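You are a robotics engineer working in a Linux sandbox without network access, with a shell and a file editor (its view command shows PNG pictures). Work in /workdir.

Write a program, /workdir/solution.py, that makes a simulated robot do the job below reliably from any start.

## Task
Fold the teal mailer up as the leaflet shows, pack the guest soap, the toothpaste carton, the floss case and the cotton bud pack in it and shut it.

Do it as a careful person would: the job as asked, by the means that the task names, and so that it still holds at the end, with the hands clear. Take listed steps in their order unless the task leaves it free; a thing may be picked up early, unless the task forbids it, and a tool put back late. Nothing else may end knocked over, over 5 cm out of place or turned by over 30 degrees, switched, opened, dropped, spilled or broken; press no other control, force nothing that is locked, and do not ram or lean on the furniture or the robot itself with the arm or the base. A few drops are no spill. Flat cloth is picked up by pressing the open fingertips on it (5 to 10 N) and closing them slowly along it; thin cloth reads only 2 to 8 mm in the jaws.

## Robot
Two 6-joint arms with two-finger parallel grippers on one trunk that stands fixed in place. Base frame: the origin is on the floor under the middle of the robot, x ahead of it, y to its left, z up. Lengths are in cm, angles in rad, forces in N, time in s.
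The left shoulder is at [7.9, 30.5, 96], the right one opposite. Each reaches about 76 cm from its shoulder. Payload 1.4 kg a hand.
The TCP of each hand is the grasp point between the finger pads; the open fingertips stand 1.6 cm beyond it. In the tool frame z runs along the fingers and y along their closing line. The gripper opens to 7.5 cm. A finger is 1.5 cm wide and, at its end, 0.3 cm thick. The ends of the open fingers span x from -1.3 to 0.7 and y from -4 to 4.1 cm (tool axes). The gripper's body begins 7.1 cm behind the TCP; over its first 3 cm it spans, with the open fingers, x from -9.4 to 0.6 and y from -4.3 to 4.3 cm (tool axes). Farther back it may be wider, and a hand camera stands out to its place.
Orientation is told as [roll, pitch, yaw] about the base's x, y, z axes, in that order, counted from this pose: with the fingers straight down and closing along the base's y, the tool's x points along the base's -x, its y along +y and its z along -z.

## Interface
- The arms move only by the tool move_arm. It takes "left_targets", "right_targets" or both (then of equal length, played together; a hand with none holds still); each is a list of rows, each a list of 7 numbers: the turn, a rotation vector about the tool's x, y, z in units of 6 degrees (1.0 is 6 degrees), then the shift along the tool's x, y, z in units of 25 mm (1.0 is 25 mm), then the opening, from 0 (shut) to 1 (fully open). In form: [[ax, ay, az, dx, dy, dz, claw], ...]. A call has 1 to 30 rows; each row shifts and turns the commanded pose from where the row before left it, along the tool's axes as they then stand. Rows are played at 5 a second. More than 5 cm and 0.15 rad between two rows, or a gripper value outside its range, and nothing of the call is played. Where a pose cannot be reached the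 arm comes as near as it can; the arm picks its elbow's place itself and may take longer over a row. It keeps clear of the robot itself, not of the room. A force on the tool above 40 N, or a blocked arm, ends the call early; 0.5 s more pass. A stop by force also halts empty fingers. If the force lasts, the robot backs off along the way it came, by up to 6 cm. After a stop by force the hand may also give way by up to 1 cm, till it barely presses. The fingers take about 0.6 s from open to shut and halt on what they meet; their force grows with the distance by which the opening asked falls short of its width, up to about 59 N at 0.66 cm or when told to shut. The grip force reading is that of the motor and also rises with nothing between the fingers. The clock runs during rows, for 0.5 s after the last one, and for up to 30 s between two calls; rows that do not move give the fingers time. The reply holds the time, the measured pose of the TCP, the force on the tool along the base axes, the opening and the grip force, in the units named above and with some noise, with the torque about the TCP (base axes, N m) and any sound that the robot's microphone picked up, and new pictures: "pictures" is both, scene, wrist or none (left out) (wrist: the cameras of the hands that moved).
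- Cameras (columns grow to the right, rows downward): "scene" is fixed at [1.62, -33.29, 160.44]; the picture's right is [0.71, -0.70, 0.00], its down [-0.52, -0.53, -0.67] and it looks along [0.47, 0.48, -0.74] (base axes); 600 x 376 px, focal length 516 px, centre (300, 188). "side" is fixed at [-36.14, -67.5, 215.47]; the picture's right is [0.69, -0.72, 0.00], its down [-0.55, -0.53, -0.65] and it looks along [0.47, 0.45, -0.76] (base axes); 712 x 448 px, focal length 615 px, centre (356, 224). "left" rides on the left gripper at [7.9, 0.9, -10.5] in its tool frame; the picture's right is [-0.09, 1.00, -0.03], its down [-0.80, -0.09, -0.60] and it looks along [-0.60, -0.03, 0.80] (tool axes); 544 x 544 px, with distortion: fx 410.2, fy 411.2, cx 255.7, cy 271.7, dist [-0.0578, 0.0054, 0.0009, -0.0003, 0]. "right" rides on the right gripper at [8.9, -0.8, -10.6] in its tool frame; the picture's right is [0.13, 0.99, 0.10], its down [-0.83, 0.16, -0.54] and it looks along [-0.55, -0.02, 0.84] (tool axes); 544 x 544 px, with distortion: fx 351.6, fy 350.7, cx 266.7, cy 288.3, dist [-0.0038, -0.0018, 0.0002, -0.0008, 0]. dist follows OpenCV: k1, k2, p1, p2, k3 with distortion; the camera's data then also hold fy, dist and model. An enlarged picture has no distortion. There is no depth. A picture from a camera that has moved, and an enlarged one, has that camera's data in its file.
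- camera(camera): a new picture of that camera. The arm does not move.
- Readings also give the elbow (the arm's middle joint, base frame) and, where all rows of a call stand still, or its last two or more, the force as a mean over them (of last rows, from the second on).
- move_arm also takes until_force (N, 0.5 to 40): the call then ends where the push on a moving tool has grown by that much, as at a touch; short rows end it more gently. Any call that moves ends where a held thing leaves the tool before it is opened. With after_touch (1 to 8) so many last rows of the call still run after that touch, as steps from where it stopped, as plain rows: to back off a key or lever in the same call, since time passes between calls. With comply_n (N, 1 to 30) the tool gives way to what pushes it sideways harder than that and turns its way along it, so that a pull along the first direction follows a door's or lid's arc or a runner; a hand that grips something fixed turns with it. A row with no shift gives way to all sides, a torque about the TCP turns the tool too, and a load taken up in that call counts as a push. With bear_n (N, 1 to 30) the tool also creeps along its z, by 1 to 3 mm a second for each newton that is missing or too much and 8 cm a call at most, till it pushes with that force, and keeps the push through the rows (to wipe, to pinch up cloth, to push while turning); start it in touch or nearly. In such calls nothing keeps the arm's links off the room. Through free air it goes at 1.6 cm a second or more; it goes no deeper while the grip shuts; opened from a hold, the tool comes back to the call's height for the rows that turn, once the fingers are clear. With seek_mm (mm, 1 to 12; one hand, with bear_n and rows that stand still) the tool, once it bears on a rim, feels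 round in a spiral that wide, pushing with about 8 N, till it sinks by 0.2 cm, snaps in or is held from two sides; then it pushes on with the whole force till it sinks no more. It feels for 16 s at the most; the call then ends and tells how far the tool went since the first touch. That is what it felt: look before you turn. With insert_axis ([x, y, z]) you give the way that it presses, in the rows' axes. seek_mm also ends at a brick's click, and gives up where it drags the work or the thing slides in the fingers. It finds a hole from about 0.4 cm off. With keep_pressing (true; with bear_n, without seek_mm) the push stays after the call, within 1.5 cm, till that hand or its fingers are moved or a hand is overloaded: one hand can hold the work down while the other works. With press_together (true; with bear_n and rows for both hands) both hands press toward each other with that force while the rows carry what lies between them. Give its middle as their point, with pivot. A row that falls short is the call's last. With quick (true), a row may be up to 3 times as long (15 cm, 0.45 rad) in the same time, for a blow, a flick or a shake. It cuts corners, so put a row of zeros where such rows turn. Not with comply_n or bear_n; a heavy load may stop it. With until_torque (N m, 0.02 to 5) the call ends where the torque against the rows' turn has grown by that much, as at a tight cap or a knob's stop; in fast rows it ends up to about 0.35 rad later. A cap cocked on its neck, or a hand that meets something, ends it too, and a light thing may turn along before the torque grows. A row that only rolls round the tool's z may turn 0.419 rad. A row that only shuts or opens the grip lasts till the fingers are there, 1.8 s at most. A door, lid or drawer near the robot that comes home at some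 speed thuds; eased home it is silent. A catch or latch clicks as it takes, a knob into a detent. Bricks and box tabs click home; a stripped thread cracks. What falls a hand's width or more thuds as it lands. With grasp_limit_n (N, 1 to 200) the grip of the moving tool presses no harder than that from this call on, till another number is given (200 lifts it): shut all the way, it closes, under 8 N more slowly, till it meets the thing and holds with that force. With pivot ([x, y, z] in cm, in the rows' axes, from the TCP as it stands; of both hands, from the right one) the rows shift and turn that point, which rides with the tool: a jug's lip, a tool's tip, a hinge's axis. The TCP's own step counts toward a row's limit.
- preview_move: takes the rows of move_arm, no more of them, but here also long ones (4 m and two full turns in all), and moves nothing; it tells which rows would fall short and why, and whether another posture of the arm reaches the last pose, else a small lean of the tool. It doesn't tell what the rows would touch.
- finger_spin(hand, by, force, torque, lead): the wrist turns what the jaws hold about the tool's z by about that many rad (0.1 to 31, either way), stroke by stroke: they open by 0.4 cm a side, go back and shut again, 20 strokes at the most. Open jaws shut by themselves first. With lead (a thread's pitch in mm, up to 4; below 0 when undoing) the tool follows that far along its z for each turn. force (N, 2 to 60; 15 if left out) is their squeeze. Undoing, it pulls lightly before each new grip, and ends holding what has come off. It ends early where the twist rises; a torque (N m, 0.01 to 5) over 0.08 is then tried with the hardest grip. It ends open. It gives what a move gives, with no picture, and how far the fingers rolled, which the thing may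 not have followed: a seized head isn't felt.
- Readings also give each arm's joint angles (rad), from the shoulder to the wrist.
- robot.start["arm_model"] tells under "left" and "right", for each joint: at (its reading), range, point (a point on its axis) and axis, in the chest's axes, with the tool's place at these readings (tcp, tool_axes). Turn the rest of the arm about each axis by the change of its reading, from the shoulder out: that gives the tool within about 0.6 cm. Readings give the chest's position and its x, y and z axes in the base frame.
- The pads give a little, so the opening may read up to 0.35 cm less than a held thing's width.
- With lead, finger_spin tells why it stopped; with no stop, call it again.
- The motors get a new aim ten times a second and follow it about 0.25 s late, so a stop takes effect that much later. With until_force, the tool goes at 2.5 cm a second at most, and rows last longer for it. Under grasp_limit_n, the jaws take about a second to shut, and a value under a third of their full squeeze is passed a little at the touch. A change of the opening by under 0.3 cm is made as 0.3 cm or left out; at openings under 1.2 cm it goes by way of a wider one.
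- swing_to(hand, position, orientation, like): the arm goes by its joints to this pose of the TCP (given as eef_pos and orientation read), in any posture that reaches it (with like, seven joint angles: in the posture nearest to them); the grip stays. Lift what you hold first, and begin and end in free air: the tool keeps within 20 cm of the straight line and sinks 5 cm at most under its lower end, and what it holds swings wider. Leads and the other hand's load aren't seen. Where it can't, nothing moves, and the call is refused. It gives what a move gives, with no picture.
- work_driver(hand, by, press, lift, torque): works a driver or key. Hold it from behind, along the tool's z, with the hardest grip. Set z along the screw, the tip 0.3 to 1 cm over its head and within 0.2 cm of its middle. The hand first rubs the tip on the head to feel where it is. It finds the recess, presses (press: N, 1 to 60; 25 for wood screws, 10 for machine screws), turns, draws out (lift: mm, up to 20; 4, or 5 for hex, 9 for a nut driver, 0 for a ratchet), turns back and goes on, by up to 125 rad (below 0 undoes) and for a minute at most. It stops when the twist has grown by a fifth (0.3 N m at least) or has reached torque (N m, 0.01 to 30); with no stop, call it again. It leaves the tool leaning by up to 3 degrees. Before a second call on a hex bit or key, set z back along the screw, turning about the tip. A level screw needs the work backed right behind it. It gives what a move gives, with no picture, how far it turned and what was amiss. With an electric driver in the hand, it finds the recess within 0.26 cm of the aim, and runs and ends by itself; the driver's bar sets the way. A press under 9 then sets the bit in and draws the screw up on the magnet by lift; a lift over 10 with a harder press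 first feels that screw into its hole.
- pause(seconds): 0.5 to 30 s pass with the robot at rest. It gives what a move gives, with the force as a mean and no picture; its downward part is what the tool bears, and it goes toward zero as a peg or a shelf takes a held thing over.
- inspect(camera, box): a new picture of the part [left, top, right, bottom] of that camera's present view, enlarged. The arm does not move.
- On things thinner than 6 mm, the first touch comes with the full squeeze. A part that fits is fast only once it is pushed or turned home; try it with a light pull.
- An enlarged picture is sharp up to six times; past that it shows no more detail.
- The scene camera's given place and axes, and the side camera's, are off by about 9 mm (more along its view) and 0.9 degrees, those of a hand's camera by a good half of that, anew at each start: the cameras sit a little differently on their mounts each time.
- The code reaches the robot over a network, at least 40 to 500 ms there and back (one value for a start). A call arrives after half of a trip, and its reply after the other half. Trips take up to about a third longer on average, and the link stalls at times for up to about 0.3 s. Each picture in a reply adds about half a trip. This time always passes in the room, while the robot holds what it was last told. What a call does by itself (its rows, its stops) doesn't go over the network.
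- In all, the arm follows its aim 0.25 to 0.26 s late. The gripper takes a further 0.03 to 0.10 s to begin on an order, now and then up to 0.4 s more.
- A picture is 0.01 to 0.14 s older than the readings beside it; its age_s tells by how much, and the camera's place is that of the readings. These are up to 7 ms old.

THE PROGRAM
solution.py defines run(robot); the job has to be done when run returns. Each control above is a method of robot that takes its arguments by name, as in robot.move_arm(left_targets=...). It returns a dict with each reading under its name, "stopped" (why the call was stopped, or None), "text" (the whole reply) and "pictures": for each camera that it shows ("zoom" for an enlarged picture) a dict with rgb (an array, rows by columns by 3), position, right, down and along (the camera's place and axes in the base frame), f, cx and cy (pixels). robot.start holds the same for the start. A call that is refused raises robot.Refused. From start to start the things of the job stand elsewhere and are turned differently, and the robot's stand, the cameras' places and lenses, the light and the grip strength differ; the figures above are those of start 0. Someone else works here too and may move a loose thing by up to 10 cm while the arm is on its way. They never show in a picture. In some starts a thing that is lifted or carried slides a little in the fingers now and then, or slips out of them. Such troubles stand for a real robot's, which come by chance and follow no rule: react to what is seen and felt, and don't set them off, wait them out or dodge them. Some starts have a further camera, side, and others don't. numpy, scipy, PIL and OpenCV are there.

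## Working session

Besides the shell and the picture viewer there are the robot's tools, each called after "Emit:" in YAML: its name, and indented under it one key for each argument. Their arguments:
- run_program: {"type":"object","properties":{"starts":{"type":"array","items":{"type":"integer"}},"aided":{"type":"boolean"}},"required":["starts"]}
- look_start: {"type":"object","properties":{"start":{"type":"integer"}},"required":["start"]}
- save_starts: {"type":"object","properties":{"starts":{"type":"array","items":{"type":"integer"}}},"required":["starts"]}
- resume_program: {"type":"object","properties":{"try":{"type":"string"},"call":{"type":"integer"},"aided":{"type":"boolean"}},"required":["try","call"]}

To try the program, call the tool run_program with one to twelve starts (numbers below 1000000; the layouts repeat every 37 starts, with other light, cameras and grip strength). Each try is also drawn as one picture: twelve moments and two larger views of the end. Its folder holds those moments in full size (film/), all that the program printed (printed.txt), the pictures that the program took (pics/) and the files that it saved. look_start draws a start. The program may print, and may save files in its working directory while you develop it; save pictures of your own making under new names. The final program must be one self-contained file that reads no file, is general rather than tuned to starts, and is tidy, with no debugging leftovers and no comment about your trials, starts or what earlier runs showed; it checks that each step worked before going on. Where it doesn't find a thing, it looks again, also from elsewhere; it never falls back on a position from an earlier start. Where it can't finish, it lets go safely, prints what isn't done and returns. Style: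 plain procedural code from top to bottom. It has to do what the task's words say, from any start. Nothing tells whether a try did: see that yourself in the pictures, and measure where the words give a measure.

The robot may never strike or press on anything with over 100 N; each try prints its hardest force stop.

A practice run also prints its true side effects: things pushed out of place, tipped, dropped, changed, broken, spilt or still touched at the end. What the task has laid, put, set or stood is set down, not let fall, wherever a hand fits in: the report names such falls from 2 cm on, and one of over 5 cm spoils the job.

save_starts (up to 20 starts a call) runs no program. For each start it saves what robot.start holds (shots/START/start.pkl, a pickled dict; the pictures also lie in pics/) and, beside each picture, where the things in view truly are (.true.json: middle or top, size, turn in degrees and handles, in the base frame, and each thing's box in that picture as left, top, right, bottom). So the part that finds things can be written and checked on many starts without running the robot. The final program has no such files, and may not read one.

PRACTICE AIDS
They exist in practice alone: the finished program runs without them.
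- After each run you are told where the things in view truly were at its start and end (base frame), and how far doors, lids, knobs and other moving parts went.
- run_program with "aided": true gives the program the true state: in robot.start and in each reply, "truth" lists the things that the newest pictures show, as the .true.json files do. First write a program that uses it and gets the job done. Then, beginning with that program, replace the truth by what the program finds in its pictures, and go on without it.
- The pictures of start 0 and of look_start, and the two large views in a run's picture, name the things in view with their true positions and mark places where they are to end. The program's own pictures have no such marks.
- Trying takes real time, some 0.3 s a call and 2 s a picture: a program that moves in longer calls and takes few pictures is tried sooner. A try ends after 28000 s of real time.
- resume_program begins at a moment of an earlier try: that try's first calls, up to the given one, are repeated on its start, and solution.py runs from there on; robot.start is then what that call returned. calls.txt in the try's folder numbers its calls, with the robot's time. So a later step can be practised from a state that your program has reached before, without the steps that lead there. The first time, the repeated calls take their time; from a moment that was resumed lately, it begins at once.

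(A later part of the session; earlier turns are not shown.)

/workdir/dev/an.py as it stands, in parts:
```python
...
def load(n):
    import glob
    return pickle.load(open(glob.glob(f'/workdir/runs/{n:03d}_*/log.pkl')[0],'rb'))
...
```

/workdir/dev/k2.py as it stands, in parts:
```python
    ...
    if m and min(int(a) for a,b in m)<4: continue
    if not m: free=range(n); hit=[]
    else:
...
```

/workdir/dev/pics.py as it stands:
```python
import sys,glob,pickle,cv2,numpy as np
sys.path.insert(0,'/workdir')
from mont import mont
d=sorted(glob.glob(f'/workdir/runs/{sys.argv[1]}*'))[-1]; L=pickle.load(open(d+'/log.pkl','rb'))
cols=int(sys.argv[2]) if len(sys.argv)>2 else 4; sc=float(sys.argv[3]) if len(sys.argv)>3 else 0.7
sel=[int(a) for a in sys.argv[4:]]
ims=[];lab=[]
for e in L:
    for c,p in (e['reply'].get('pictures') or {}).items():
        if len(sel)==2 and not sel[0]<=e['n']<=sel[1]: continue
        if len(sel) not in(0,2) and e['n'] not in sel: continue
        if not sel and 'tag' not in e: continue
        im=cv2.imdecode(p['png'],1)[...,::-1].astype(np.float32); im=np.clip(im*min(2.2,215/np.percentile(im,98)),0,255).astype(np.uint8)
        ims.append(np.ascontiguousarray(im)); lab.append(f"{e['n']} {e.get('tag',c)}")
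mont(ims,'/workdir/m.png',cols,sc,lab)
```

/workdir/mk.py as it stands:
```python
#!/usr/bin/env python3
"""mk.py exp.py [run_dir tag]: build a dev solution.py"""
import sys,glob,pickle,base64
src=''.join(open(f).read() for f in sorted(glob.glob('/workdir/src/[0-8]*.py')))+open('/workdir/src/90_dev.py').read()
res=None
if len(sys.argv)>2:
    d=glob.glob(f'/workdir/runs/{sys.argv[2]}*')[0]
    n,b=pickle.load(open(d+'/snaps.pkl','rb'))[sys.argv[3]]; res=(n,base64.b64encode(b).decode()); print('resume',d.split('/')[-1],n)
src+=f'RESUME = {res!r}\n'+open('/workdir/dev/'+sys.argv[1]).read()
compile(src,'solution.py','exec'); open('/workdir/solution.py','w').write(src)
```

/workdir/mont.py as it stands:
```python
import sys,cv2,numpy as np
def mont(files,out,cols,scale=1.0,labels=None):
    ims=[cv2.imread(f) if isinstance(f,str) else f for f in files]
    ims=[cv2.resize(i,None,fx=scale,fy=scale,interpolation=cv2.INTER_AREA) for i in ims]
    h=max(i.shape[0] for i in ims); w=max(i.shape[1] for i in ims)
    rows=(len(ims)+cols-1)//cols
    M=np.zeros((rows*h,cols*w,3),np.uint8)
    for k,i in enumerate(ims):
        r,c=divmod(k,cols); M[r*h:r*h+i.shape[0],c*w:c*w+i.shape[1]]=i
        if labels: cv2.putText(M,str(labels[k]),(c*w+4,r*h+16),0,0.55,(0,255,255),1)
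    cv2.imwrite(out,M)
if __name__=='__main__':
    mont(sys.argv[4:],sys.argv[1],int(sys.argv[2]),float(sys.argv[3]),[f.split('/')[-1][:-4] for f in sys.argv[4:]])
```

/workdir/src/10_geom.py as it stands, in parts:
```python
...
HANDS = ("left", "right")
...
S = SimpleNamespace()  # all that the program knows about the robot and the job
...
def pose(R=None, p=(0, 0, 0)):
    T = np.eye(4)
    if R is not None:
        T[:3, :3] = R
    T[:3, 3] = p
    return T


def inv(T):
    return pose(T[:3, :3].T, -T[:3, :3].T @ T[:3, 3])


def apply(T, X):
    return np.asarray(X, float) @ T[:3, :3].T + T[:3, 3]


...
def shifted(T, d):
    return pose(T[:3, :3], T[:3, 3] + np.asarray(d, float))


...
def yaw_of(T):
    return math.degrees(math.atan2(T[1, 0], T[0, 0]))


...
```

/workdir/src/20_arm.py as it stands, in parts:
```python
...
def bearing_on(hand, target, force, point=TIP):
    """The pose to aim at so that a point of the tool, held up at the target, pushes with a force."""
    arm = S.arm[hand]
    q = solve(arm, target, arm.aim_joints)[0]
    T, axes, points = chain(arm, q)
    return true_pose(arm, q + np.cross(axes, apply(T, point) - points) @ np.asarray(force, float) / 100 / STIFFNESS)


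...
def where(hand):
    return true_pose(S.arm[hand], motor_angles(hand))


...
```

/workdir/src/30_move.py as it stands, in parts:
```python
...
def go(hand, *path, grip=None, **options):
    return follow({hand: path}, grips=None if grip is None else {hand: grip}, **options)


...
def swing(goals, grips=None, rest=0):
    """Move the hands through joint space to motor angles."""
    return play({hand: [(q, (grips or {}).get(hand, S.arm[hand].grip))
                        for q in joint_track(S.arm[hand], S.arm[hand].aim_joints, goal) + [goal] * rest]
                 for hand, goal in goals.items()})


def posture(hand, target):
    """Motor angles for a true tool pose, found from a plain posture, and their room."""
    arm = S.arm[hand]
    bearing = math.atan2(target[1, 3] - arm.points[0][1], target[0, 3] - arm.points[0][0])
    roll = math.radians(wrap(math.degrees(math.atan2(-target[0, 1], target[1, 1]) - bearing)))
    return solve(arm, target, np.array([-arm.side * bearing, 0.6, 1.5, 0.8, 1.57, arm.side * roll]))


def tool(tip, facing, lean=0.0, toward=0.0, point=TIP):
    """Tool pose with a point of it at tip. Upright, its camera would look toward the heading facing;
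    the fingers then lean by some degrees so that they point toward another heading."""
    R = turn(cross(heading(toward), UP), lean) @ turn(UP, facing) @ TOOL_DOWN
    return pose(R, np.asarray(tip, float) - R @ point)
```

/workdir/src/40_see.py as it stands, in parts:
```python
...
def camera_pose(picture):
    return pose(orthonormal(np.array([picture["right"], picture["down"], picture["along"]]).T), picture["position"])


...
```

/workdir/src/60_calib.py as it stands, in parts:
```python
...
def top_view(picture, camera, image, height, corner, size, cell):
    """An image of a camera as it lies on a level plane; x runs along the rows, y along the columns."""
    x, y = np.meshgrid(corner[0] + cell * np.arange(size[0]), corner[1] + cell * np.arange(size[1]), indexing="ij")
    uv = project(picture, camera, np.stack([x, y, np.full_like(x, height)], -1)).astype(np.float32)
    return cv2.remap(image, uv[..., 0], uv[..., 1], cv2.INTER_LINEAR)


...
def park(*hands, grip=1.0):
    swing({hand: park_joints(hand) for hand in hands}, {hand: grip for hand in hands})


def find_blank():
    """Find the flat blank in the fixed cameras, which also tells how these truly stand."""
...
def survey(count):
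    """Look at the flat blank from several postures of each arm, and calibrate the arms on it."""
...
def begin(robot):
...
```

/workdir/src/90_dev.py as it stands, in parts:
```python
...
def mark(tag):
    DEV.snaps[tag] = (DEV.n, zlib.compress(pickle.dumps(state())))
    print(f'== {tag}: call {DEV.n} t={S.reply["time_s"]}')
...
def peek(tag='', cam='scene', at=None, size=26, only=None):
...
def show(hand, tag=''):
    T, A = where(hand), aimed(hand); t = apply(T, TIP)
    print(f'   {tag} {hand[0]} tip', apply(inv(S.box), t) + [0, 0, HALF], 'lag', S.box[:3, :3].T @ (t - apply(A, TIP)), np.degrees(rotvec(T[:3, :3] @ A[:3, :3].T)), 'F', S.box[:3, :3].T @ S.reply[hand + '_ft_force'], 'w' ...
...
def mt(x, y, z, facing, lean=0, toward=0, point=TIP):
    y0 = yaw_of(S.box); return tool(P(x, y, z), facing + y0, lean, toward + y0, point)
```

Emit:
resume_program:
  try: "007_start2"
  call: 45

```text
start 2: the program ran to its end; ended at 556 s after 700 calls; force stops 0; side effects: none; picture: runs/014_start2/film.png
truly, at the start (base frame, cm): teal mailer middle [44.3, 0.1, 73.8], turned -86.0 degrees; guest soap middle [57.4, 19.9, 74.6], turned 105.0 degrees; teal mailer inside top [44.7, 0.2, 73.9], turned -86.0 degrees; toothpaste carton middle [43.6, 29.6, 74.6], turned 152.0 degrees; floss case middle [37.9, -30.4, 74.5], turned 31.0 degrees; cotton bud pack middle [35.0, -24.1, 74.5], turned -172.0 degrees; teal mailer left front ear middle [34.6, 12.1, 73.8], turned to -0.0 degrees (shut 90.0, open 0.0); teal mailer front wall middle [35.4, -0.5, 73.8], turned to 0.0 degrees (shut 90.0, open 0.0); teal mailer right front ear middle [36.3, -13.0, 73.8], turned to -0.0 degrees (shut 90.0, open 0.0); teal mailer left outer wall middle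 [43.3, 13.5, 73.8], turned to -0.0 degrees (shut 90.0, open 0.0); teal mailer left wall top middle [43.1, 16.9, 73.8], turned to 0.0 degrees (shut 90.0, open 0.0); teal mailer left inner wall middle [42.9, 20.2, 73.8], turned to 0.0 degrees (shut 90.0, open 0.0); teal mailer right outer wall middle [45.2, -13.2, 73.8], turned to -0.0 degrees (shut 90.0, open 0.0); teal mailer right wall top middle [45.4, -16.6, 73.8], turned to 0.0 degrees (shut 90.0, open 0.0); teal mailer right inner wall middle [45.6, -19.9, 73.8], turned to 0.0 degrees (shut 90.0, open 0.0); teal mailer left back ear middle [52.2, 13.3, 73.8], turned to 0.0 degrees (shut 90.0, open 0.0)
truly, at the end (base frame, cm): teal mailer middle [44.3, 0.1, 73.8], turned -86.0 degrees; guest soap middle [57.4, 19.9, 74.6], turned 105.0 degrees; teal mailer inside top [44.7, 0.2, 73.9], turned -86.0 degrees; toothpaste carton middle [43.6, 29.6, 74.6], turned 152.0 degrees; floss case middle [37.9, -30.4, 74.5], turned 31.0 degrees; cotton bud pack middle [35.0, -24.1, 74.5], turned -172.0 degrees; teal mailer front wall middle [35.4, -0.5, 73.8], turned to 0.0 degrees (shut 90.0, open 0.0); teal mailer left front ear middle [34.6, 12.1, 73.8], turned to -0.0 degrees (shut 90.0, open 0.0); teal mailer left outer wall middle [43.3, 13.5, 73.8], turned to -0.0 degrees (shut 90.0, open 0.0); teal mailer right inner wall middle [45.6, -19.9, 73.8], turned to 0.0 degrees (shut 90.0, open 0.0); teal mailer right front ear middle [36.3, -13.0, 73.8], turned to -0.0 degrees (shut 90.0, open 0.0); teal mailer left wall top middle [43.1, 16.9, 73.8], turned to 0.0 degrees (shut 90.0, open 0.0); teal mailer right wall top middle [45.4, -16.6, 73.8], turned to 0.0 degrees (shut 90.0, open 0.0); teal mailer left inner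 wall middle [42.9, 20.2, 73.8], turned to 0.0 degrees (shut 90.0, open 0.0); teal mailer right outer wall middle [45.2, -13.2, 73.8], turned to -0.0 degrees (shut 90.0, open 0.0); teal mailer back wall middle [53.2, 0.8, 73.8], turned to -0.0 degrees (shut 90.0, open 0.0)
truly, parts that move: teal mailer left front ear turns from 90 (shut) to 0 (open) degrees: -0 at the start, -0 to -0 on the way, -0 at the end; teal mailer front wall turns from 90 (shut) to 0 (open) degrees: 0 at the start, 0 to 0 on the way, 0 at the end; teal mailer right front ear turns from 90 (shut) to 0 (open) degrees: -0 at the start, -0 to -0 on the way, -0 at the end; teal mailer left outer wall turns from 90 (shut) to 0 (open) degrees: -0 at the start, -0 to -0 on the way, -0 at the end; teal mailer left wall top turns from 90 (shut) to 0 (open) degrees: 0 at the start, 0 to 0 on the way, 0 at the end; teal mailer left inner wall turns from 90 (shut) to 0 (open) degrees: 0 at the start, 0 to 0 on the way, 0 at the end; teal mailer right outer wall turns from 90 (shut) to 0 (open) degrees: -0 at the start, -0 to -0 on the way, -0 at the end; teal mailer right wall top turns from 90 (shut) to 0 (open) degrees: 0 at the start, 0 to 0 on the way, 0 at the end
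```

```bash
cd /workdir && sed -i 's/013_start2/014_start2/; s/if not m: free=range(n); hit=\[\]/if m and min(int(a) for a,b in m)<4: continue\n    if not m: free=range(n); hit=[]/' dev/k2.py && python3 dev/k2.py | (head -1; tail -1) && python3 dev/k3b.py
```

```text
Counter({'the arm would meet the other arm': 460, 'joint 6 at its end (1 is at the shoulder)': 43, "the arm would meet the robot's body": 3, 'joint 4 at its end (1 is at the shoulder)': 2})
hit [-6.93 -4.81 -3.2  -1.6   0.14  1.48  2.29  3.49  4.62]
free [-7.3  -5.84 -5.33 -4.95 -3.89 -2.88]
[(('railB', 'railB'), 117), (('railA', 'railB'), 112), (('cam', 'roll'), 59), (('railB', 'roll'), 38), (('cam', 'railB'), 28), (('fback', 'railB'), 21), (('cam', 'railA'), 19), (('railA', 'railA'), 16), (('cam', 'stalk'), 9), (('cam', 'cam'), 7), (('railA', 'roll'), 7), (('fback', 'railA'), 5)]
-6.93 ['cam', 'roll'] 7.9
-5.43 ['cam', 'roll'] 11.0
-4.76 ['railB', 'cam'] 5.7
-4.29 ['railA', 'railA'] 4.9
-4.02 ['cam', 'railA'] 8.3
-3.88 ['railB', 'railB'] 12.5
-3.75 ['railB', 'railB'] 14.1
-3.65 ['cam', 'railA'] 8.0
-3.49 ['roll', 'cam'] 6.9
-3.29 ['roll', 'railB'] 9.3
-3.12 ['railA', 'railA'] 4.1
-2.92 ['railB', 'railB'] 16.0
-2.77 ['railB', 'railA'] 7.3
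-2.6 ['cam', 'fback'] 13.8
-2.39 ['railB', 'railB'] 10.4
-2.24 ['railB', 'fback'] 9.4
-2.07 ['roll', 'cam'] 11.8
-1.95 ['railA', 'railB'] 10.9
-1.69 ['railB', 'railB'] 12.5
-1.6 ['cam', 'cam'] 9.9
-1.48 ['stalk', 'stalk'] 6.3
-1.33 ['railB', 'railB'] 12.4
-1.2 ['railA', 'railB'] 11.3
-0.98 ['railB', 'railA'] 9.8
-0.83 ['railB', 'railA'] 12.4
-0.57 ['railB', 'railB'] 19.5
-0.34 ['railB', 'railB'] 16.5
-0.16 ['railB', 'finger'] 11.3
0.04 ['railB', 'railB'] 19.0
0.23 ['railA', 'railA'] 11.0
0.39 ['railB', 'railB'] 20.1
0.75 ['railB', 'railA'] 16.9
0.96 ['railA', 'railB'] 18.4
1.16 ['railB', 'roll'] 13.7
1.46 ['railB', 'railB'] 19.3
1.83 ['railB', 'railB'] 20.8
2.28 ['railB', 'railB'] 15.6
2.87 ['railB', 'railA'] 19.7
4.62 ['j4', 'j4'] 22.6
```

```bash
cd /workdir && ls runs/011_start2/film | head -20; python3 dev/pics.py 011 3 1.0 62 88 102
```

```text
00_75s.png
01_80s.png
02_92s.png
03_99s.png
04_112s.png
05_119s.png
06_135s.png
07_156s.png
08_177s.png
09_198s.png
10_247s.png
11_247s.png
```

View /workdir/runs/011_start2/film.png

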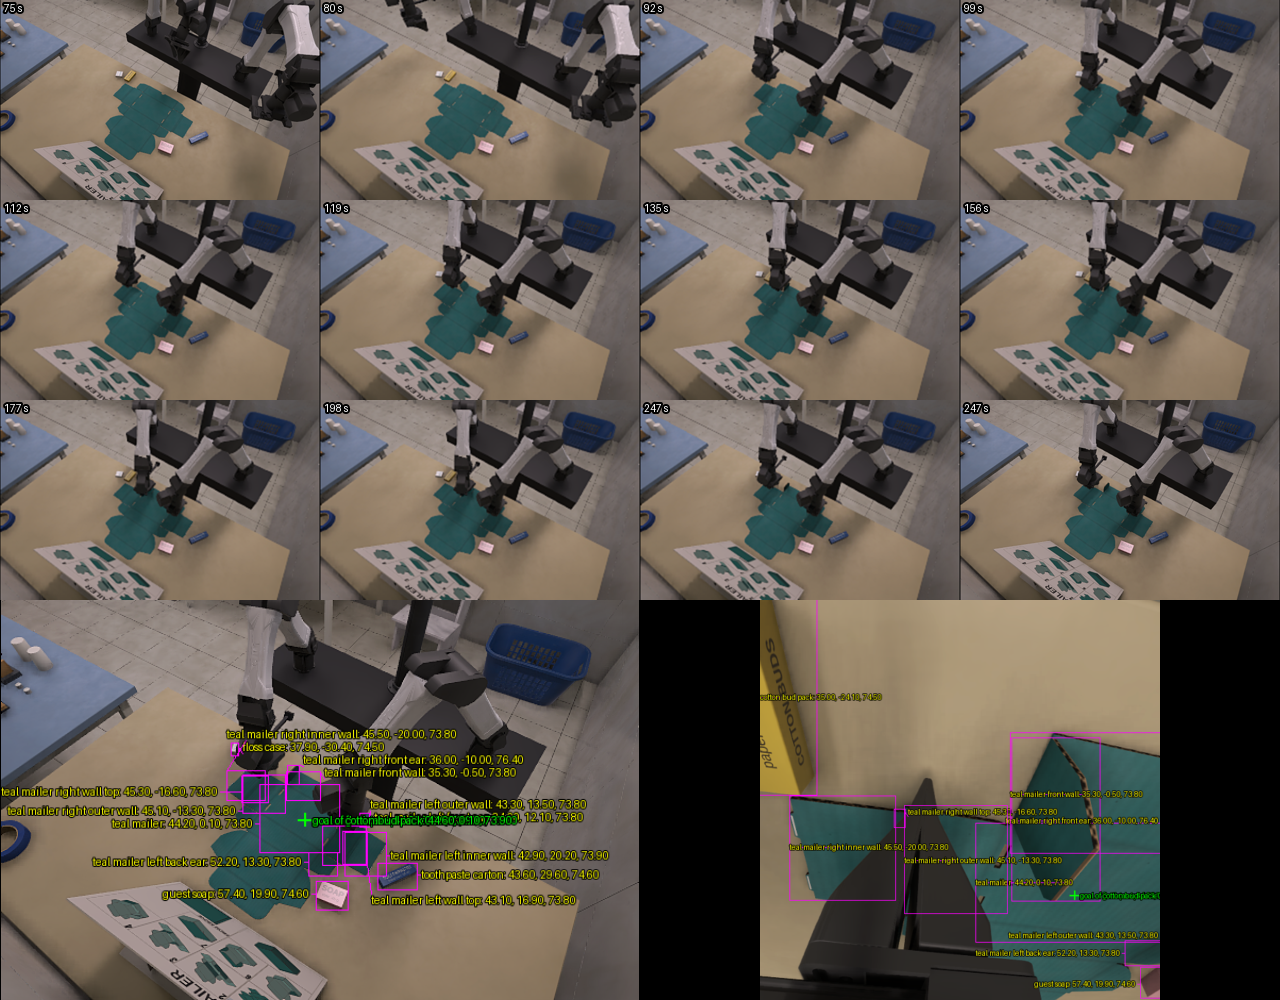

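```bash
cd /workdir && cat > dev/k4.py <<'EOF'
import pickle,numpy as np,sys
np.set_printoptions(precision=1,suppress=True,linewidth=200)
smp=pickle.load(open('/workdir/dev/coll.pkl','rb'))
y=np.array([s[2] for s in smp])
F=[(np.array([s[k][0] for s in smp]),np.array([s[k][1] for s in smp]),np.array([s[k][2] for s in smp])) for k in (0,1)]
rng=np.random.default_rng(int(sys.argv[1]))
P=np.array([(0,0,1),(-1,0,-2),(-3,0,-4),(-6,0,-4),(-1,3,-8),(-1,-3,-8),(-8,3,-8),(-8,-3,-8),(-4,5,-8),(-4,-5,-8),(-4.4,0,-12),(-4.4,0,-16.7),(8.4,0,-10.5),(4,0,-11),(-8,0,-16.7),(-1,0,-16.7),(-1,4,-5),(-8,-4,-5),(-1,-4,-5),(-8,4,-5)],float)+rng.normal(0,0.3,(20,3))
r=np.r_[np.full(len(P),1.5),3,3,3,3]; K=len(P)
def world(T,ax,pts):
    return np.concatenate([np.einsum('nij,kj->nki',T[:,:3,:3],P)+T[:,None,:3,3],pts[:,3:4],pts[:,3:4]*0.8+0.2*pts[:,2:3],pts[:,3:4]*0.6+0.4*pts[:,2:3],pts[:,3:4]*0.4+0.6*pts[:,2:3]],1)
mP=np.zeros_like(P);vP=mP.copy();mr=np.zeros_like(r);vr=mr.copy()
for it in range(1500):
    if it%100==0:
        A,B=world(*F[0]),world(*F[1]); d=(np.linalg.norm(A[:,:,None]-B[:,None],axis=-1)-r[:,None]-r[None]).min((1,2))
        pool=np.where((y==1)|(d<2))[0]
    i=rng.choice(pool,300); f=[[a[i] for a in g] for g in F]; A,B=world(*f[0]),world(*f[1])
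    V=A[:,:,None]-B[:,None]; N=np.linalg.norm(V,axis=-1); D=N-r[:,None]-r[None]
    tau=max(0.1,0.8*(1-it/1000)); dm=D.min((1,2)); w=np.exp(-(D-dm[:,None,None])/tau); w/=w.sum((1,2))[:,None,None]
    g=np.where(y[i]==1,1/(1+np.exp(-(dm+0.1)/0.25))-0.3/(1+np.exp((dm+1.3)/0.25)),-1/(1+np.exp((dm-0.1)/0.25)))
    W=w*g[:,None,None]; U=V/N[...,None]*W[...,None]
    gP=np.einsum('nki,nij->kj',U.sum(2)[:,:K],f[0][0][:,:3,:3])-np.einsum('nki,nij->kj',U.sum(1)[:,:K],f[1][0][:,:3,:3]); gr=-W.sum((0,1))-W.sum((0,2))
    lr=0.05*(1-it/1600)
    mP=.9*mP+.1*gP;vP=.99*vP+.01*gP**2;P-=lr*mP/(np.sqrt(vP)+0.3); mr=.9*mr+.1*gr;vr=.99*vr+.01*gr**2;r-=lr*mr/(np.sqrt(vr)+0.3); r=np.maximum(r,0)
A,B=world(*F[0]),world(*F[1]); D=(np.linalg.norm(A[:,:,None]-B[:,None],axis=-1)-r[:,None]-r[None]); d=D.min((1,2))
print('hit',np.percentile(d[y==1],[0,5,25,50,75,90,95,99,100])); print('free',np.percentile(d[y==0],[0,0.3,1,2,5,10]))
use=np.bincount(np.concatenate([np.unravel_index(k.argmin(),k.shape) for k in D[y==1]]),minlength=K+4)
for k in range(K+4): print(P[k] if k<K else 'arm',round(r[k],1),use[k])
EOF
time python3 dev/k4.py 0
```

```text
hit [-3.7 -1.4 -0.5 -0.1  0.4  1.   1.2  1.9  4. ]
free [-3.4 -1.6 -0.9 -0.4 -0.   0.3]
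[ 0.1 -0.  -0.3] 0.0 0
[ 1.1 -2.1 -2.6] 0.6 2
[-4.2 -0.1 -7. ] 0.0 1
[-8.5  0.4 -6.3] 0.5 18
[ -3.    3.1 -11.4] 1.2 20
[ -0.4  -4.2 -11. ] 0.8 22
[ -8.7   4.8 -11.3] 0.3 46
[ -8.7  -3.9 -13.4] 0.9 55
[ -5.7   7.4 -12.8] 0.5 62
[ -6.   -7.3 -10.3] 0.4 42
[ -5.9  -2.3 -12.1] 1.5 28
[ -4.8  -0.1 -20.4] 6.3 252
[11.6  0.3 -6.6] 0.6 35
[  3.6  -2.4 -10.2] 0.7 29
[-11.5  -0.3 -15.4] 1.1 88
[ -1.8   2.5 -19.5] 3.5 44
[-0.4  3.9 -8.6] 0.8 26
[-9.3 -3.9 -7.7] 0.3 26
[-1.9 -4.3 -7.4] 0.5 13
[-9.   3.1 -7.7] 0.3 23
arm 6.5 79
arm 1.7 0
arm 0.0 0
arm 1.2 3
real	0m20.518s
user	0m19.987s
sys	0m0.599s
```

```bash
cd /workdir && cat > dev/x5.py <<'EOF'
def hold(hand, T, force=8):
    swing({hand: posture(hand, shifted(T, (0, 0, 6)))[0]}, {hand: 0.0}); go(hand, shifted(T, (0, 0, 1)), pace=1); go(hand, T, pace=0.4)
    go(hand, bearing_on(hand, T, (0, 0, -force)), pace=0.4); show(hand, 'hold')
def V(x, y, z): return S.box[:3, :3] @ np.array([x, y, z], float)
def main(robot):
    hold('left', mt(-8, -3, 0.3, 90, 20, 0), 20)
    mark('held')
    E = 'front'; look = lambda t: peek(t, at=(3, -8, 2), size=14, only=[E])[1].get(E, 0)
    first = True
    for lean, g, N, top in ((0, 0, 6, 8), (10, 0.5, 4, 8), (40, 0.5, 4, 8), (10, 0.5, 7, 12), (40, 0.5, 7, 12), (0, 0, 11, 12), (10, 0.5, 11, 30)):
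        print('---', lean, g, N)
        R = mt(0, 0, 0, 180, lean, 90)[:3, :3]; s = np.sign(R[:, 1] @ V(0, -1, 0))
        pt = np.array([-0.08, s * g * 3.75 if g else -s * 0.2, 1.6])
        F = lambda y, z: mt(4, y, z, 180, lean, 90, pt)
        if first: swing({'right': posture('right', F(-14, 5))[0]}, {'right': 0.0}); first = False
        go('right', F(-13.5, 2.5), grip=g); go('right', F(-13.2, 0.8), pace=1); go('right', bearing_on('right', F(-13.2, 0), (0, 0, -2), pt), pace=0.3)
        go('right', bearing_on('right', F(-12, 0), V(0, 1, -2), pt), bearing_on('right', F(-12, 0), V(0, N, -1), pt), pace=0.3); show('right', 'pushed')
        arc = [bearing_on('right', F(-5.9 - 6.1 * math.cos(a), 6.1 * math.sin(a)), V(0, N, min(3, 15 * a)), pt) for a in np.radians(np.linspace(0, top, 5))]
        go('right', *arc, pace=0.25); show('right', 'up'); look(f'{lean} {g} {N}')
        go('right', F(-12.5, 1.5), F(-13.5, 2.5), pace=1)
    look('end'); show('left')
EOF
./mk.py x5.py 007 cal
```

```text
resume 007_start2 45
```

Emit:
resume_program:
  try: "007_start2"
  call: 45
  aided: true

```text
start 2: the program ran to its end; ended at 202 s after 57 calls; force stops 0; side effects: kit box is still touched; picture: runs/015_start2/film.png
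truly, at the start (base frame, cm): teal mailer middle [44.3, 0.1, 73.8], turned -86.0 degrees; guest soap middle [57.4, 19.9, 74.6], turned 105.0 degrees; teal mailer inside top [44.7, 0.2, 73.9], turned -86.0 degrees; toothpaste carton middle [43.6, 29.6, 74.6], turned 152.0 degrees; floss case middle [37.9, -30.4, 74.5], turned 31.0 degrees; cotton bud pack middle [35.0, -24.1, 74.5], turned -172.0 degrees; teal mailer left front ear middle [34.6, 12.1, 73.8], turned to -0.0 degrees (shut 90.0, open 0.0); teal mailer front wall middle [35.4, -0.5, 73.8], turned to 0.0 degrees (shut 90.0, open 0.0); teal mailer right front ear middle [36.3, -13.0, 73.8], turned to -0.0 degrees (shut 90.0, open 0.0); teal mailer left outer wall middle [43.3, 13.5, 73.8], turned to -0.0 degrees (shut 90.0, open 0.0); teal mailer left wall top middle [43.1, 16.9, 73.8], turned to 0.0 degrees (shut 90.0, open 0.0); teal mailer left inner wall middle [42.9, 20.2, 73.8], turned to 0.0 degrees (shut 90.0, open 0.0); teal mailer right outer wall middle [45.2, -13.2, 73.8], turned to -0.0 degrees (shut 90.0, open 0.0); teal mailer right wall top middle [45.4, -16.6, 73.8], turned to 0.0 degrees (shut 90.0, open 0.0); teal mailer right inner wall middle [45.6, -19.9, 73.8], turned to 0.0 degrees (shut 90.0, open 0.0); teal mailer left back ear middle [52.2, 13.3, 73.8], turned to 0.0 degrees (shut 90.0, open 0.0)
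truly, at the end (base frame, cm): teal mailer middle [46.4, 1.1, 73.8], turned -75.0 degrees; guest soap middle [56.3, 21.8, 74.6], turned 117.0 degrees; teal mailer inside top [46.8, 1.2, 73.9], turned -75.0 degrees; toothpaste carton middle [43.6, 29.6, 74.6], turned 152.0 degrees; floss case middle [37.9, -30.4, 74.5], turned 31.0 degrees; cotton bud pack middle [35.0, -24.1, 74.5], turned -172.0 degrees; teal mailer left outer wall middle [42.9, 14.0, 73.8], turned to 0.0 degrees (shut 90.0, open 0.0); teal mailer front wall middle [37.8, -1.3, 73.8], turned to 0.1 degrees (shut 90.0, open 0.0); teal mailer left front ear middle [34.6, 10.9, 73.8], turned to -0.0 degrees (shut 90.0, open 0.0); teal mailer left wall top middle [42.0, 17.3, 73.8], turned to -0.0 degrees (shut 90.0, open 0.0); teal mailer left inner wall middle [41.1, 20.5, 73.8], turned to -0.0 degrees (shut 90.0, open 0.0); teal mailer left back ear middle [51.6, 15.6, 73.8], turned to 0.0 degrees (shut 90.0, open 0.0); teal mailer right front ear middle [41.3, -13.4, 73.8], turned to 0.0 degrees (shut 90.0, open 0.0); teal mailer back wall middle [55.1, 3.5, 73.8], turned to -0.0 degrees (shut 90.0, open 0.0); teal mailer right outer wall middle [50.0, -11.8, 73.8], turned to 0.0 degrees (shut 90.0, open 0.0); teal mailer left lid wing middle [60.6, 16.9, 73.8], turned to 0.3 degrees (shut 90.0, open 0.0)
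truly, parts that move: teal mailer left front ear turns from 90 (shut) to 0 (open) degrees: -0 at the start, -0 to -0 on the way, -0 at the end; teal mailer front wall turns from 90 (shut) to 0 (open) degrees: 0 at the start, 0 to 4.6 on the way, 0.1 at the end; teal mailer right front ear turns from 90 (shut) to 0 (open) degrees: -0 at the start, -0 to -0 on the way, 0 at the end; teal mailer left outer wall turns from 90 (shut) to 0 (open) degrees: -0 at the start, -0 to -0 on the way, 0 at the end; teal mailer left wall top turns from 90 (shut) to 0 (open) degrees: 0 at the start, 0 to 0 on the way, -0 at the end; teal mailer left inner wall turns from 90 (shut) to 0 (open) degrees: 0 at the start, 0 to 0 on the way, -0 at the end; teal mailer right outer wall turns from 90 (shut) to 0 (open) degrees: -0 at the start, -0 to -0 on the way, 0 at the end; teal mailer right wall top turns from 90 (shut) to 0 (open) degrees: 0 at the start, 0 to 0 on the way, 0 at the end
   hold l tip [-8.31 -2.83  0.2 ] lag [3.51 2.2  5.38] [-8.66 -2.72  0.48] F [-1.02 -1.84 20.3 ] w 0.0
== held: call 49 t=91.3
--- 0 0 6
   pushed r tip [  4.34 -11.8    0.29] lag [ 1.46 -3.71 -0.46] [-3.48  7.38 -0.31] F [ 1.05 -5.28  1.1 ] w 0.0
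   up r tip [  4.56 -11.29   0.84] lag [ 1.81 -3.67 -1.47] [-3.82  7.46 -0.28] F [ 1.17 -3.58 -1.6 ] w 0.0
[56] 0 0 6 ([44.9, 0.4, 73.8], -83.0, 0) {'front': 4.6}
--- 10 0.5 4
   pushed r tip [ 3.94 -9.34  0.74] lag [ 0.65 -1.68 -0.27] [-1.23  3.36  0.14] F [-1.22 -1.82  1.4 ] w 3.83
   up r tip [ 3.49 -7.9   1.95] lag [ 0.4  -0.83 -0.67] [-1.1   1.89 -0.06] F [-1.62  1.31 -1.7 ] w 3.81
[63] 10 0.5 4 ([44.9, 0.4, 73.8], -83.0, 0) {'front': 0.9}
--- 40 0.5 4
   pushed r tip [ 4.03 -9.92  1.79] lag [ 0.35 -0.56 -0.2 ] [-0.63  1.27  0.36] F [ 0.64 -0.94  0.5 ] w 3.81
   up r tip [ 3.55 -8.84  3.63] lag [ 0.22 -0.29 -0.32] [-0.35  0.57  0.05] F [-0.71 -0.15  0.  ] w 3.81
[70] 40 0.5 4 ([44.9, 0.4, 73.8], -83.0, 0) {'front': 0.4}
--- 10 0.5 7
   pushed r tip [ 4.01 -8.92  0.78] lag [ 1.23 -3.26 -1.09] [-2.85  6.56  0.61] F [ 1.87 -3.63  0.7 ] w 3.83
   up r tip [ 2.73 -5.3   3.89] lag [ 0.16 -0.41 -0.29] [-0.33  0.82  0.11] F [-1.28  0.38  0.3 ] w 3.81
[77] 10 0.5 7 ([45.3, 0.6, 73.8], -80.0, 0) {'front': 0.9}
--- 40 0.5 7
   pushed r tip [ 3.71 -8.71  2.65] lag [ 0.31 -0.42 -0.23] [-0.33  0.85  0.34] F [-0.14 -0.59 -0.3 ] w 3.81
   up r tip [ 3.19 -7.49  5.31] lag [ 0.16 -0.24 -0.34] [-0.35  0.82  0.3 ] F [-1.42 -0.21 -2.  ] w 3.81
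[84] 40 0.5 7 ([45.3, 0.6, 73.8], -80.0, 0) {'front': 0.9}
--- 0 0 11
   pushed r tip [ 4.73 -9.25  0.52] lag [ 2.67 -4.67 -1.52] [-5.9  9.5 -0.4] F [ 2.23 -5.76  0.9 ] w 0.0
   up r tip [ 2.03 -4.51  4.23] lag [ 0.06 -0.52 -0.06] [0.03 1.34 0.09] F [-1.55  2.31 -0.8 ] w 0.0
[92] 0 0 11 ([46.4, 1.1, 73.8], -75.0, 0) {'front': 0.1}
--- 10 0.5 11
   pushed r tip [ 2.37 -3.56  2.96] lag [ 0.18 -0.47 -0.26] [-0.73  0.83  0.08] F [ 0.37 -0.43  0.4 ] w 3.81
   up r tip [ 2.35 -2.06  6.94] lag [ 0.16 -0.33 -0.45] [-0.31  0.47  0.02] F [ 1.73 -1.12 -0.7 ] w 3.81
[100] 10 0.5 11 ([46.4, 1.1, 73.8], -75.0, 0) {'front': 0.1}
[102] end ([46.4, 1.1, 73.8], -75.0, 0) {'front': 0.1}
    l tip [-8.26 -2.2   0.22] lag [3.55 2.83 5.4 ] [-9.02 -3.67  1.05] F [-2.39  0.16 21.1 ] w 0.0
```

```bash
cd /workdir && cat > dev/tops.py <<'EOF'
import sys,glob,pickle,json,numpy as np
exec(''.join(open(f).read() for f in sorted(glob.glob('/workdir/src/[0-8]*.py'))))
sys.path.insert(0,'/workdir')
from mont import mont
ims=[];lab=[]
for n in map(int,sys.argv[2:]):
    st=pickle.load(open(f'/workdir/shots/{n}/start.pkl','rb'))
    p=st['pictures'][sys.argv[1]]; cell=0.4
    im=top_view(p,camera_pose(p),p['rgb'],74,(0,-75),(260,375),cell)
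    im=np.clip(im*min(2.5,200/np.percentile(im,95)),0,255).astype(np.uint8)
    for x in range(20,101,20): cv2.line(im,(0,int(x/cell)),(12,int(x/cell)),(255,0,0)); cv2.line(im,(363,int(x/cell)),(375,int(x/cell)),(255,0,0)); cv2.circle(im,(187,int(x/cell)),2,(255,0,0),-1)
    for y in(-30.5,30.5): cv2.circle(im,(int((y+75)/cell),20),4,(255,255,0),-1)
    ims.append(np.ascontiguousarray(im[::-1,::-1])); lab.append(str(n))
mont(ims,'/workdir/m.png',4,1.0,lab)
EOF
python3 dev/tops.py side $(seq 0 19)
```

```text
(no output)
```

View /workdir/m.png

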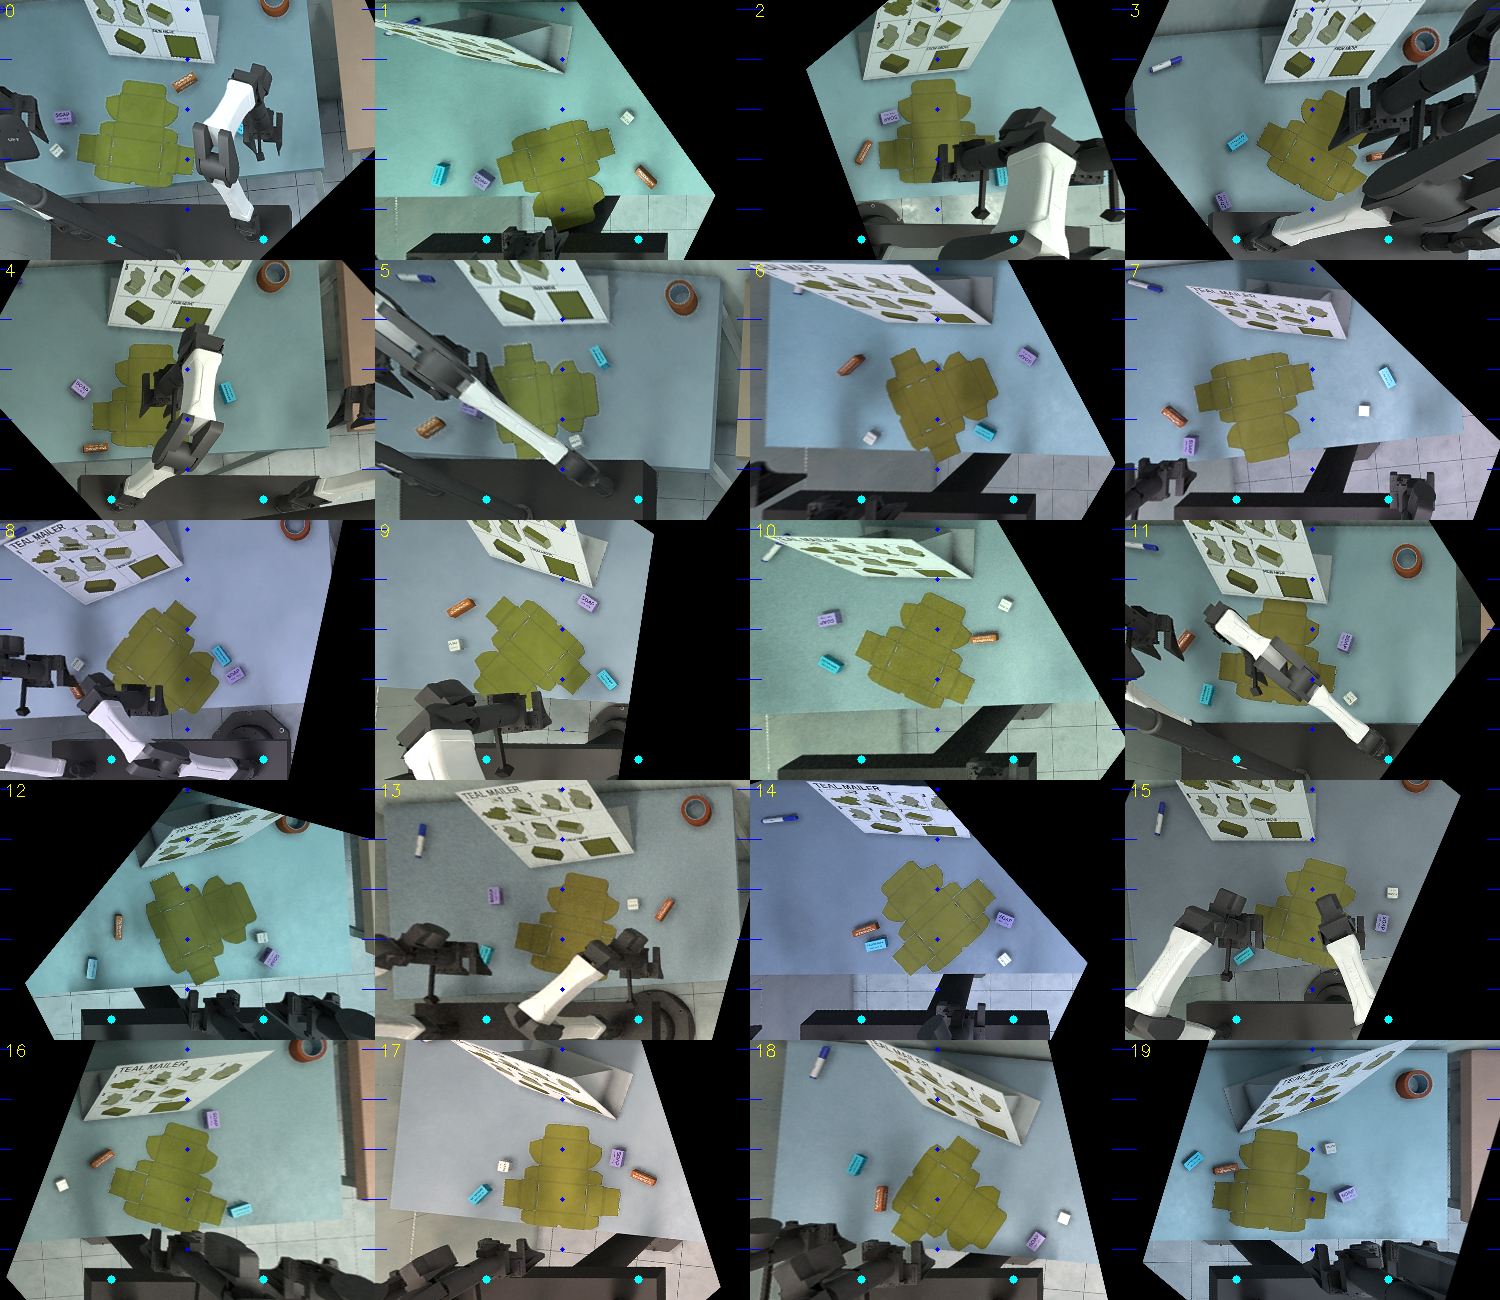

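```bash
cd /workdir && cat > dev/x6.py <<'EOF'
def main(robot):
    begin(robot); park(*HANDS); find_blank(); survey(10); mark('cal')
    print(S.box[:3, 3], yaw_of(S.box)); peek('cal')
    fx = S.fixed['scene']; d = fx.pose[:3, 3] - (40, 0, 90); hd = math.degrees(math.atan2(d[1], d[0])); print(hd, d)
    for k, (f, g) in enumerate(((0, 0), (90, 0), (180, 0), (0, 1))):
        for hand in HANDS:
            q, room = posture(hand, tool((38, 0, 84), hd + f))
            if room > 0: break
        else: continue
        swing({hand: q}, {hand: g}, rest=3); peek(f'{f} {g}', at=apply(inv(S.box), (38, 0, 96)), size=24); park(hand)
EOF
./mk.py x6.py
```

```text
(no output)
```

Emit:
run_program:
  starts: [12]
  aided: true

```text
start 12: the program ran to its end; ended at 121 s after 58 calls; force stops 0; side effects: none; picture: runs/016_start12/film.png
truly, at the start (base frame, cm): teal mailer middle [43.4, -0.2, 73.6], turned -156.0 degrees; guest soap middle [31.8, -34.0, 74.5], turned 145.0 degrees; teal mailer inside top [43.6, -0.6, 73.8], turned -156.0 degrees; toothpaste carton middle [44.9, 27.2, 74.5], turned 177.0 degrees; floss case middle [40.2, -30.4, 74.3], turned -172.0 degrees; cotton bud pack middle [28.5, 38.1, 74.4], turned 172.0 degrees; teal mailer right front ear middle [28.3, 2.8, 73.6], turned to -0.0 degrees (shut 90.0, open 0.0); teal mailer front wall middle [39.8, 8.0, 73.6], turned to 0.0 degrees (shut 90.0, open 0.0); teal mailer right back ear middle [35.4, -13.3, 73.6], turned to 0.0 degrees (shut 90.0, open 0.0); teal mailer right wall top middle [28.0, -6.9, 73.6], turned to 0.0 degrees (shut 90.0, open 0.0); teal mailer right outer wall middle [31.1, -5.6, 73.6], turned to -0.0 degrees (shut 90.0, open 0.0); teal mailer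 right inner wall middle [25.0, -8.3, 73.6], turned to 0.0 degrees (shut 90.0, open 0.0); teal mailer right lid wing middle [40.1, -21.1, 73.6], turned to 0.0 degrees (shut 90.0, open 0.0); teal mailer back wall middle [47.0, -8.4, 73.6], turned to -0.0 degrees (shut 90.0, open 0.0); teal mailer left front ear middle [51.4, 13.0, 73.6], turned to -0.0 degrees (shut 90.0, open 0.0); teal mailer lid middle [50.5, -16.4, 73.6], turned to -0.0 degrees (shut 90.0, open 0.0)
truly, at the end (base frame, cm): teal mailer middle [43.4, -0.2, 73.6], turned -156.0 degrees; guest soap middle [31.8, -34.0, 74.5], turned 145.0 degrees; teal mailer inside top [43.6, -0.6, 73.8], turned -156.0 degrees; toothpaste carton middle [44.9, 27.2, 74.5], turned 177.0 degrees; floss case middle [40.2, -30.4, 74.3], turned -172.0 degrees; cotton bud pack middle [28.5, 38.1, 74.4], turned 172.0 degrees; teal mailer right lid wing middle [40.1, -21.1, 73.6], turned to 0.0 degrees (shut 90.0, open 0.0); teal mailer tuck flap middle [53.9, -24.2, 73.6], turned to -0.0 degrees (shut 90.0, open 0.0); teal mailer right back ear middle [35.4, -13.3, 73.6], turned to 0.0 degrees (shut 90.0, open 0.0); teal mailer lid middle [50.5, -16.4, 73.6], turned to -0.0 degrees (shut 90.0, open 0.0); teal mailer right inner wall middle [25.0, -8.3, 73.6], turned to 0.0 degrees (shut 90.0, open 0.0); teal mailer front wall middle [39.8, 8.0, 73.6], turned to 0.0 degrees (shut 90.0, open 0.0); teal mailer right wall top middle [28.0, -6.9, 73.6], turned to 0.0 degrees (shut 90.0, open 0.0); teal mailer left front ear middle [51.4, 13.0, 73.6], turned to -0.0 degrees (shut 90.0, open 0.0)
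truly, parts that move: teal mailer right front ear turns from 90 (shut) to 0 (open) degrees: -0 at the start, -0 to -0 on the way, -0 at the end; teal mailer front wall turns from 90 (shut) to 0 (open) degrees: 0 at the start, 0 to 0 on the way, 0 at the end; teal mailer right back ear turns from 90 (shut) to 0 (open) degrees: 0 at the start, 0 to 0 on the way, 0 at the end; teal mailer right wall top turns from 90 (shut) to 0 (open) degrees: 0 at the start, 0 to 0 on the way, 0 at the end; teal mailer right outer wall turns from 90 (shut) to 0 (open) degrees: -0 at the start, -0 to -0 on the way, -0 at the end; teal mailer right inner wall turns from 90 (shut) to 0 (open) degrees: 0 at the start, 0 to 0 on the way, 0 at the end; teal mailer right lid wing turns from 90 (shut) to 0 (open) degrees: 0 at the start, 0 to 0 on the way, 0 at the end; teal mailer back wall turns from 90 (shut) to 0 (open) degrees: -0 at the start, -0 to -0 on the way, -0 at the end
== cal: call 45 t=81.8
[44.34 -0.27 73.55] -156.32913380607144
[46] cal ([43.4, -0.2, 73.6], -156.0, 0) {}
-103.6010732296961 [-15.92 -65.8   60.49]
[48] 0 0 ([43.4, -0.2, 73.6], -156.0, 0) {}
[51] 90 0 ([43.4, -0.2, 73.6], -156.0, 0) {}
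[54] 180 0 ([43.4, -0.2, 73.6], -156.0, 0) {}
[57] 0 1 ([43.4, -0.2, 73.6], -156.0, 0) {}
```

```bash
cd /workdir && python3 dev/pics.py 016 3 0.9
```

```text
(no output)
```

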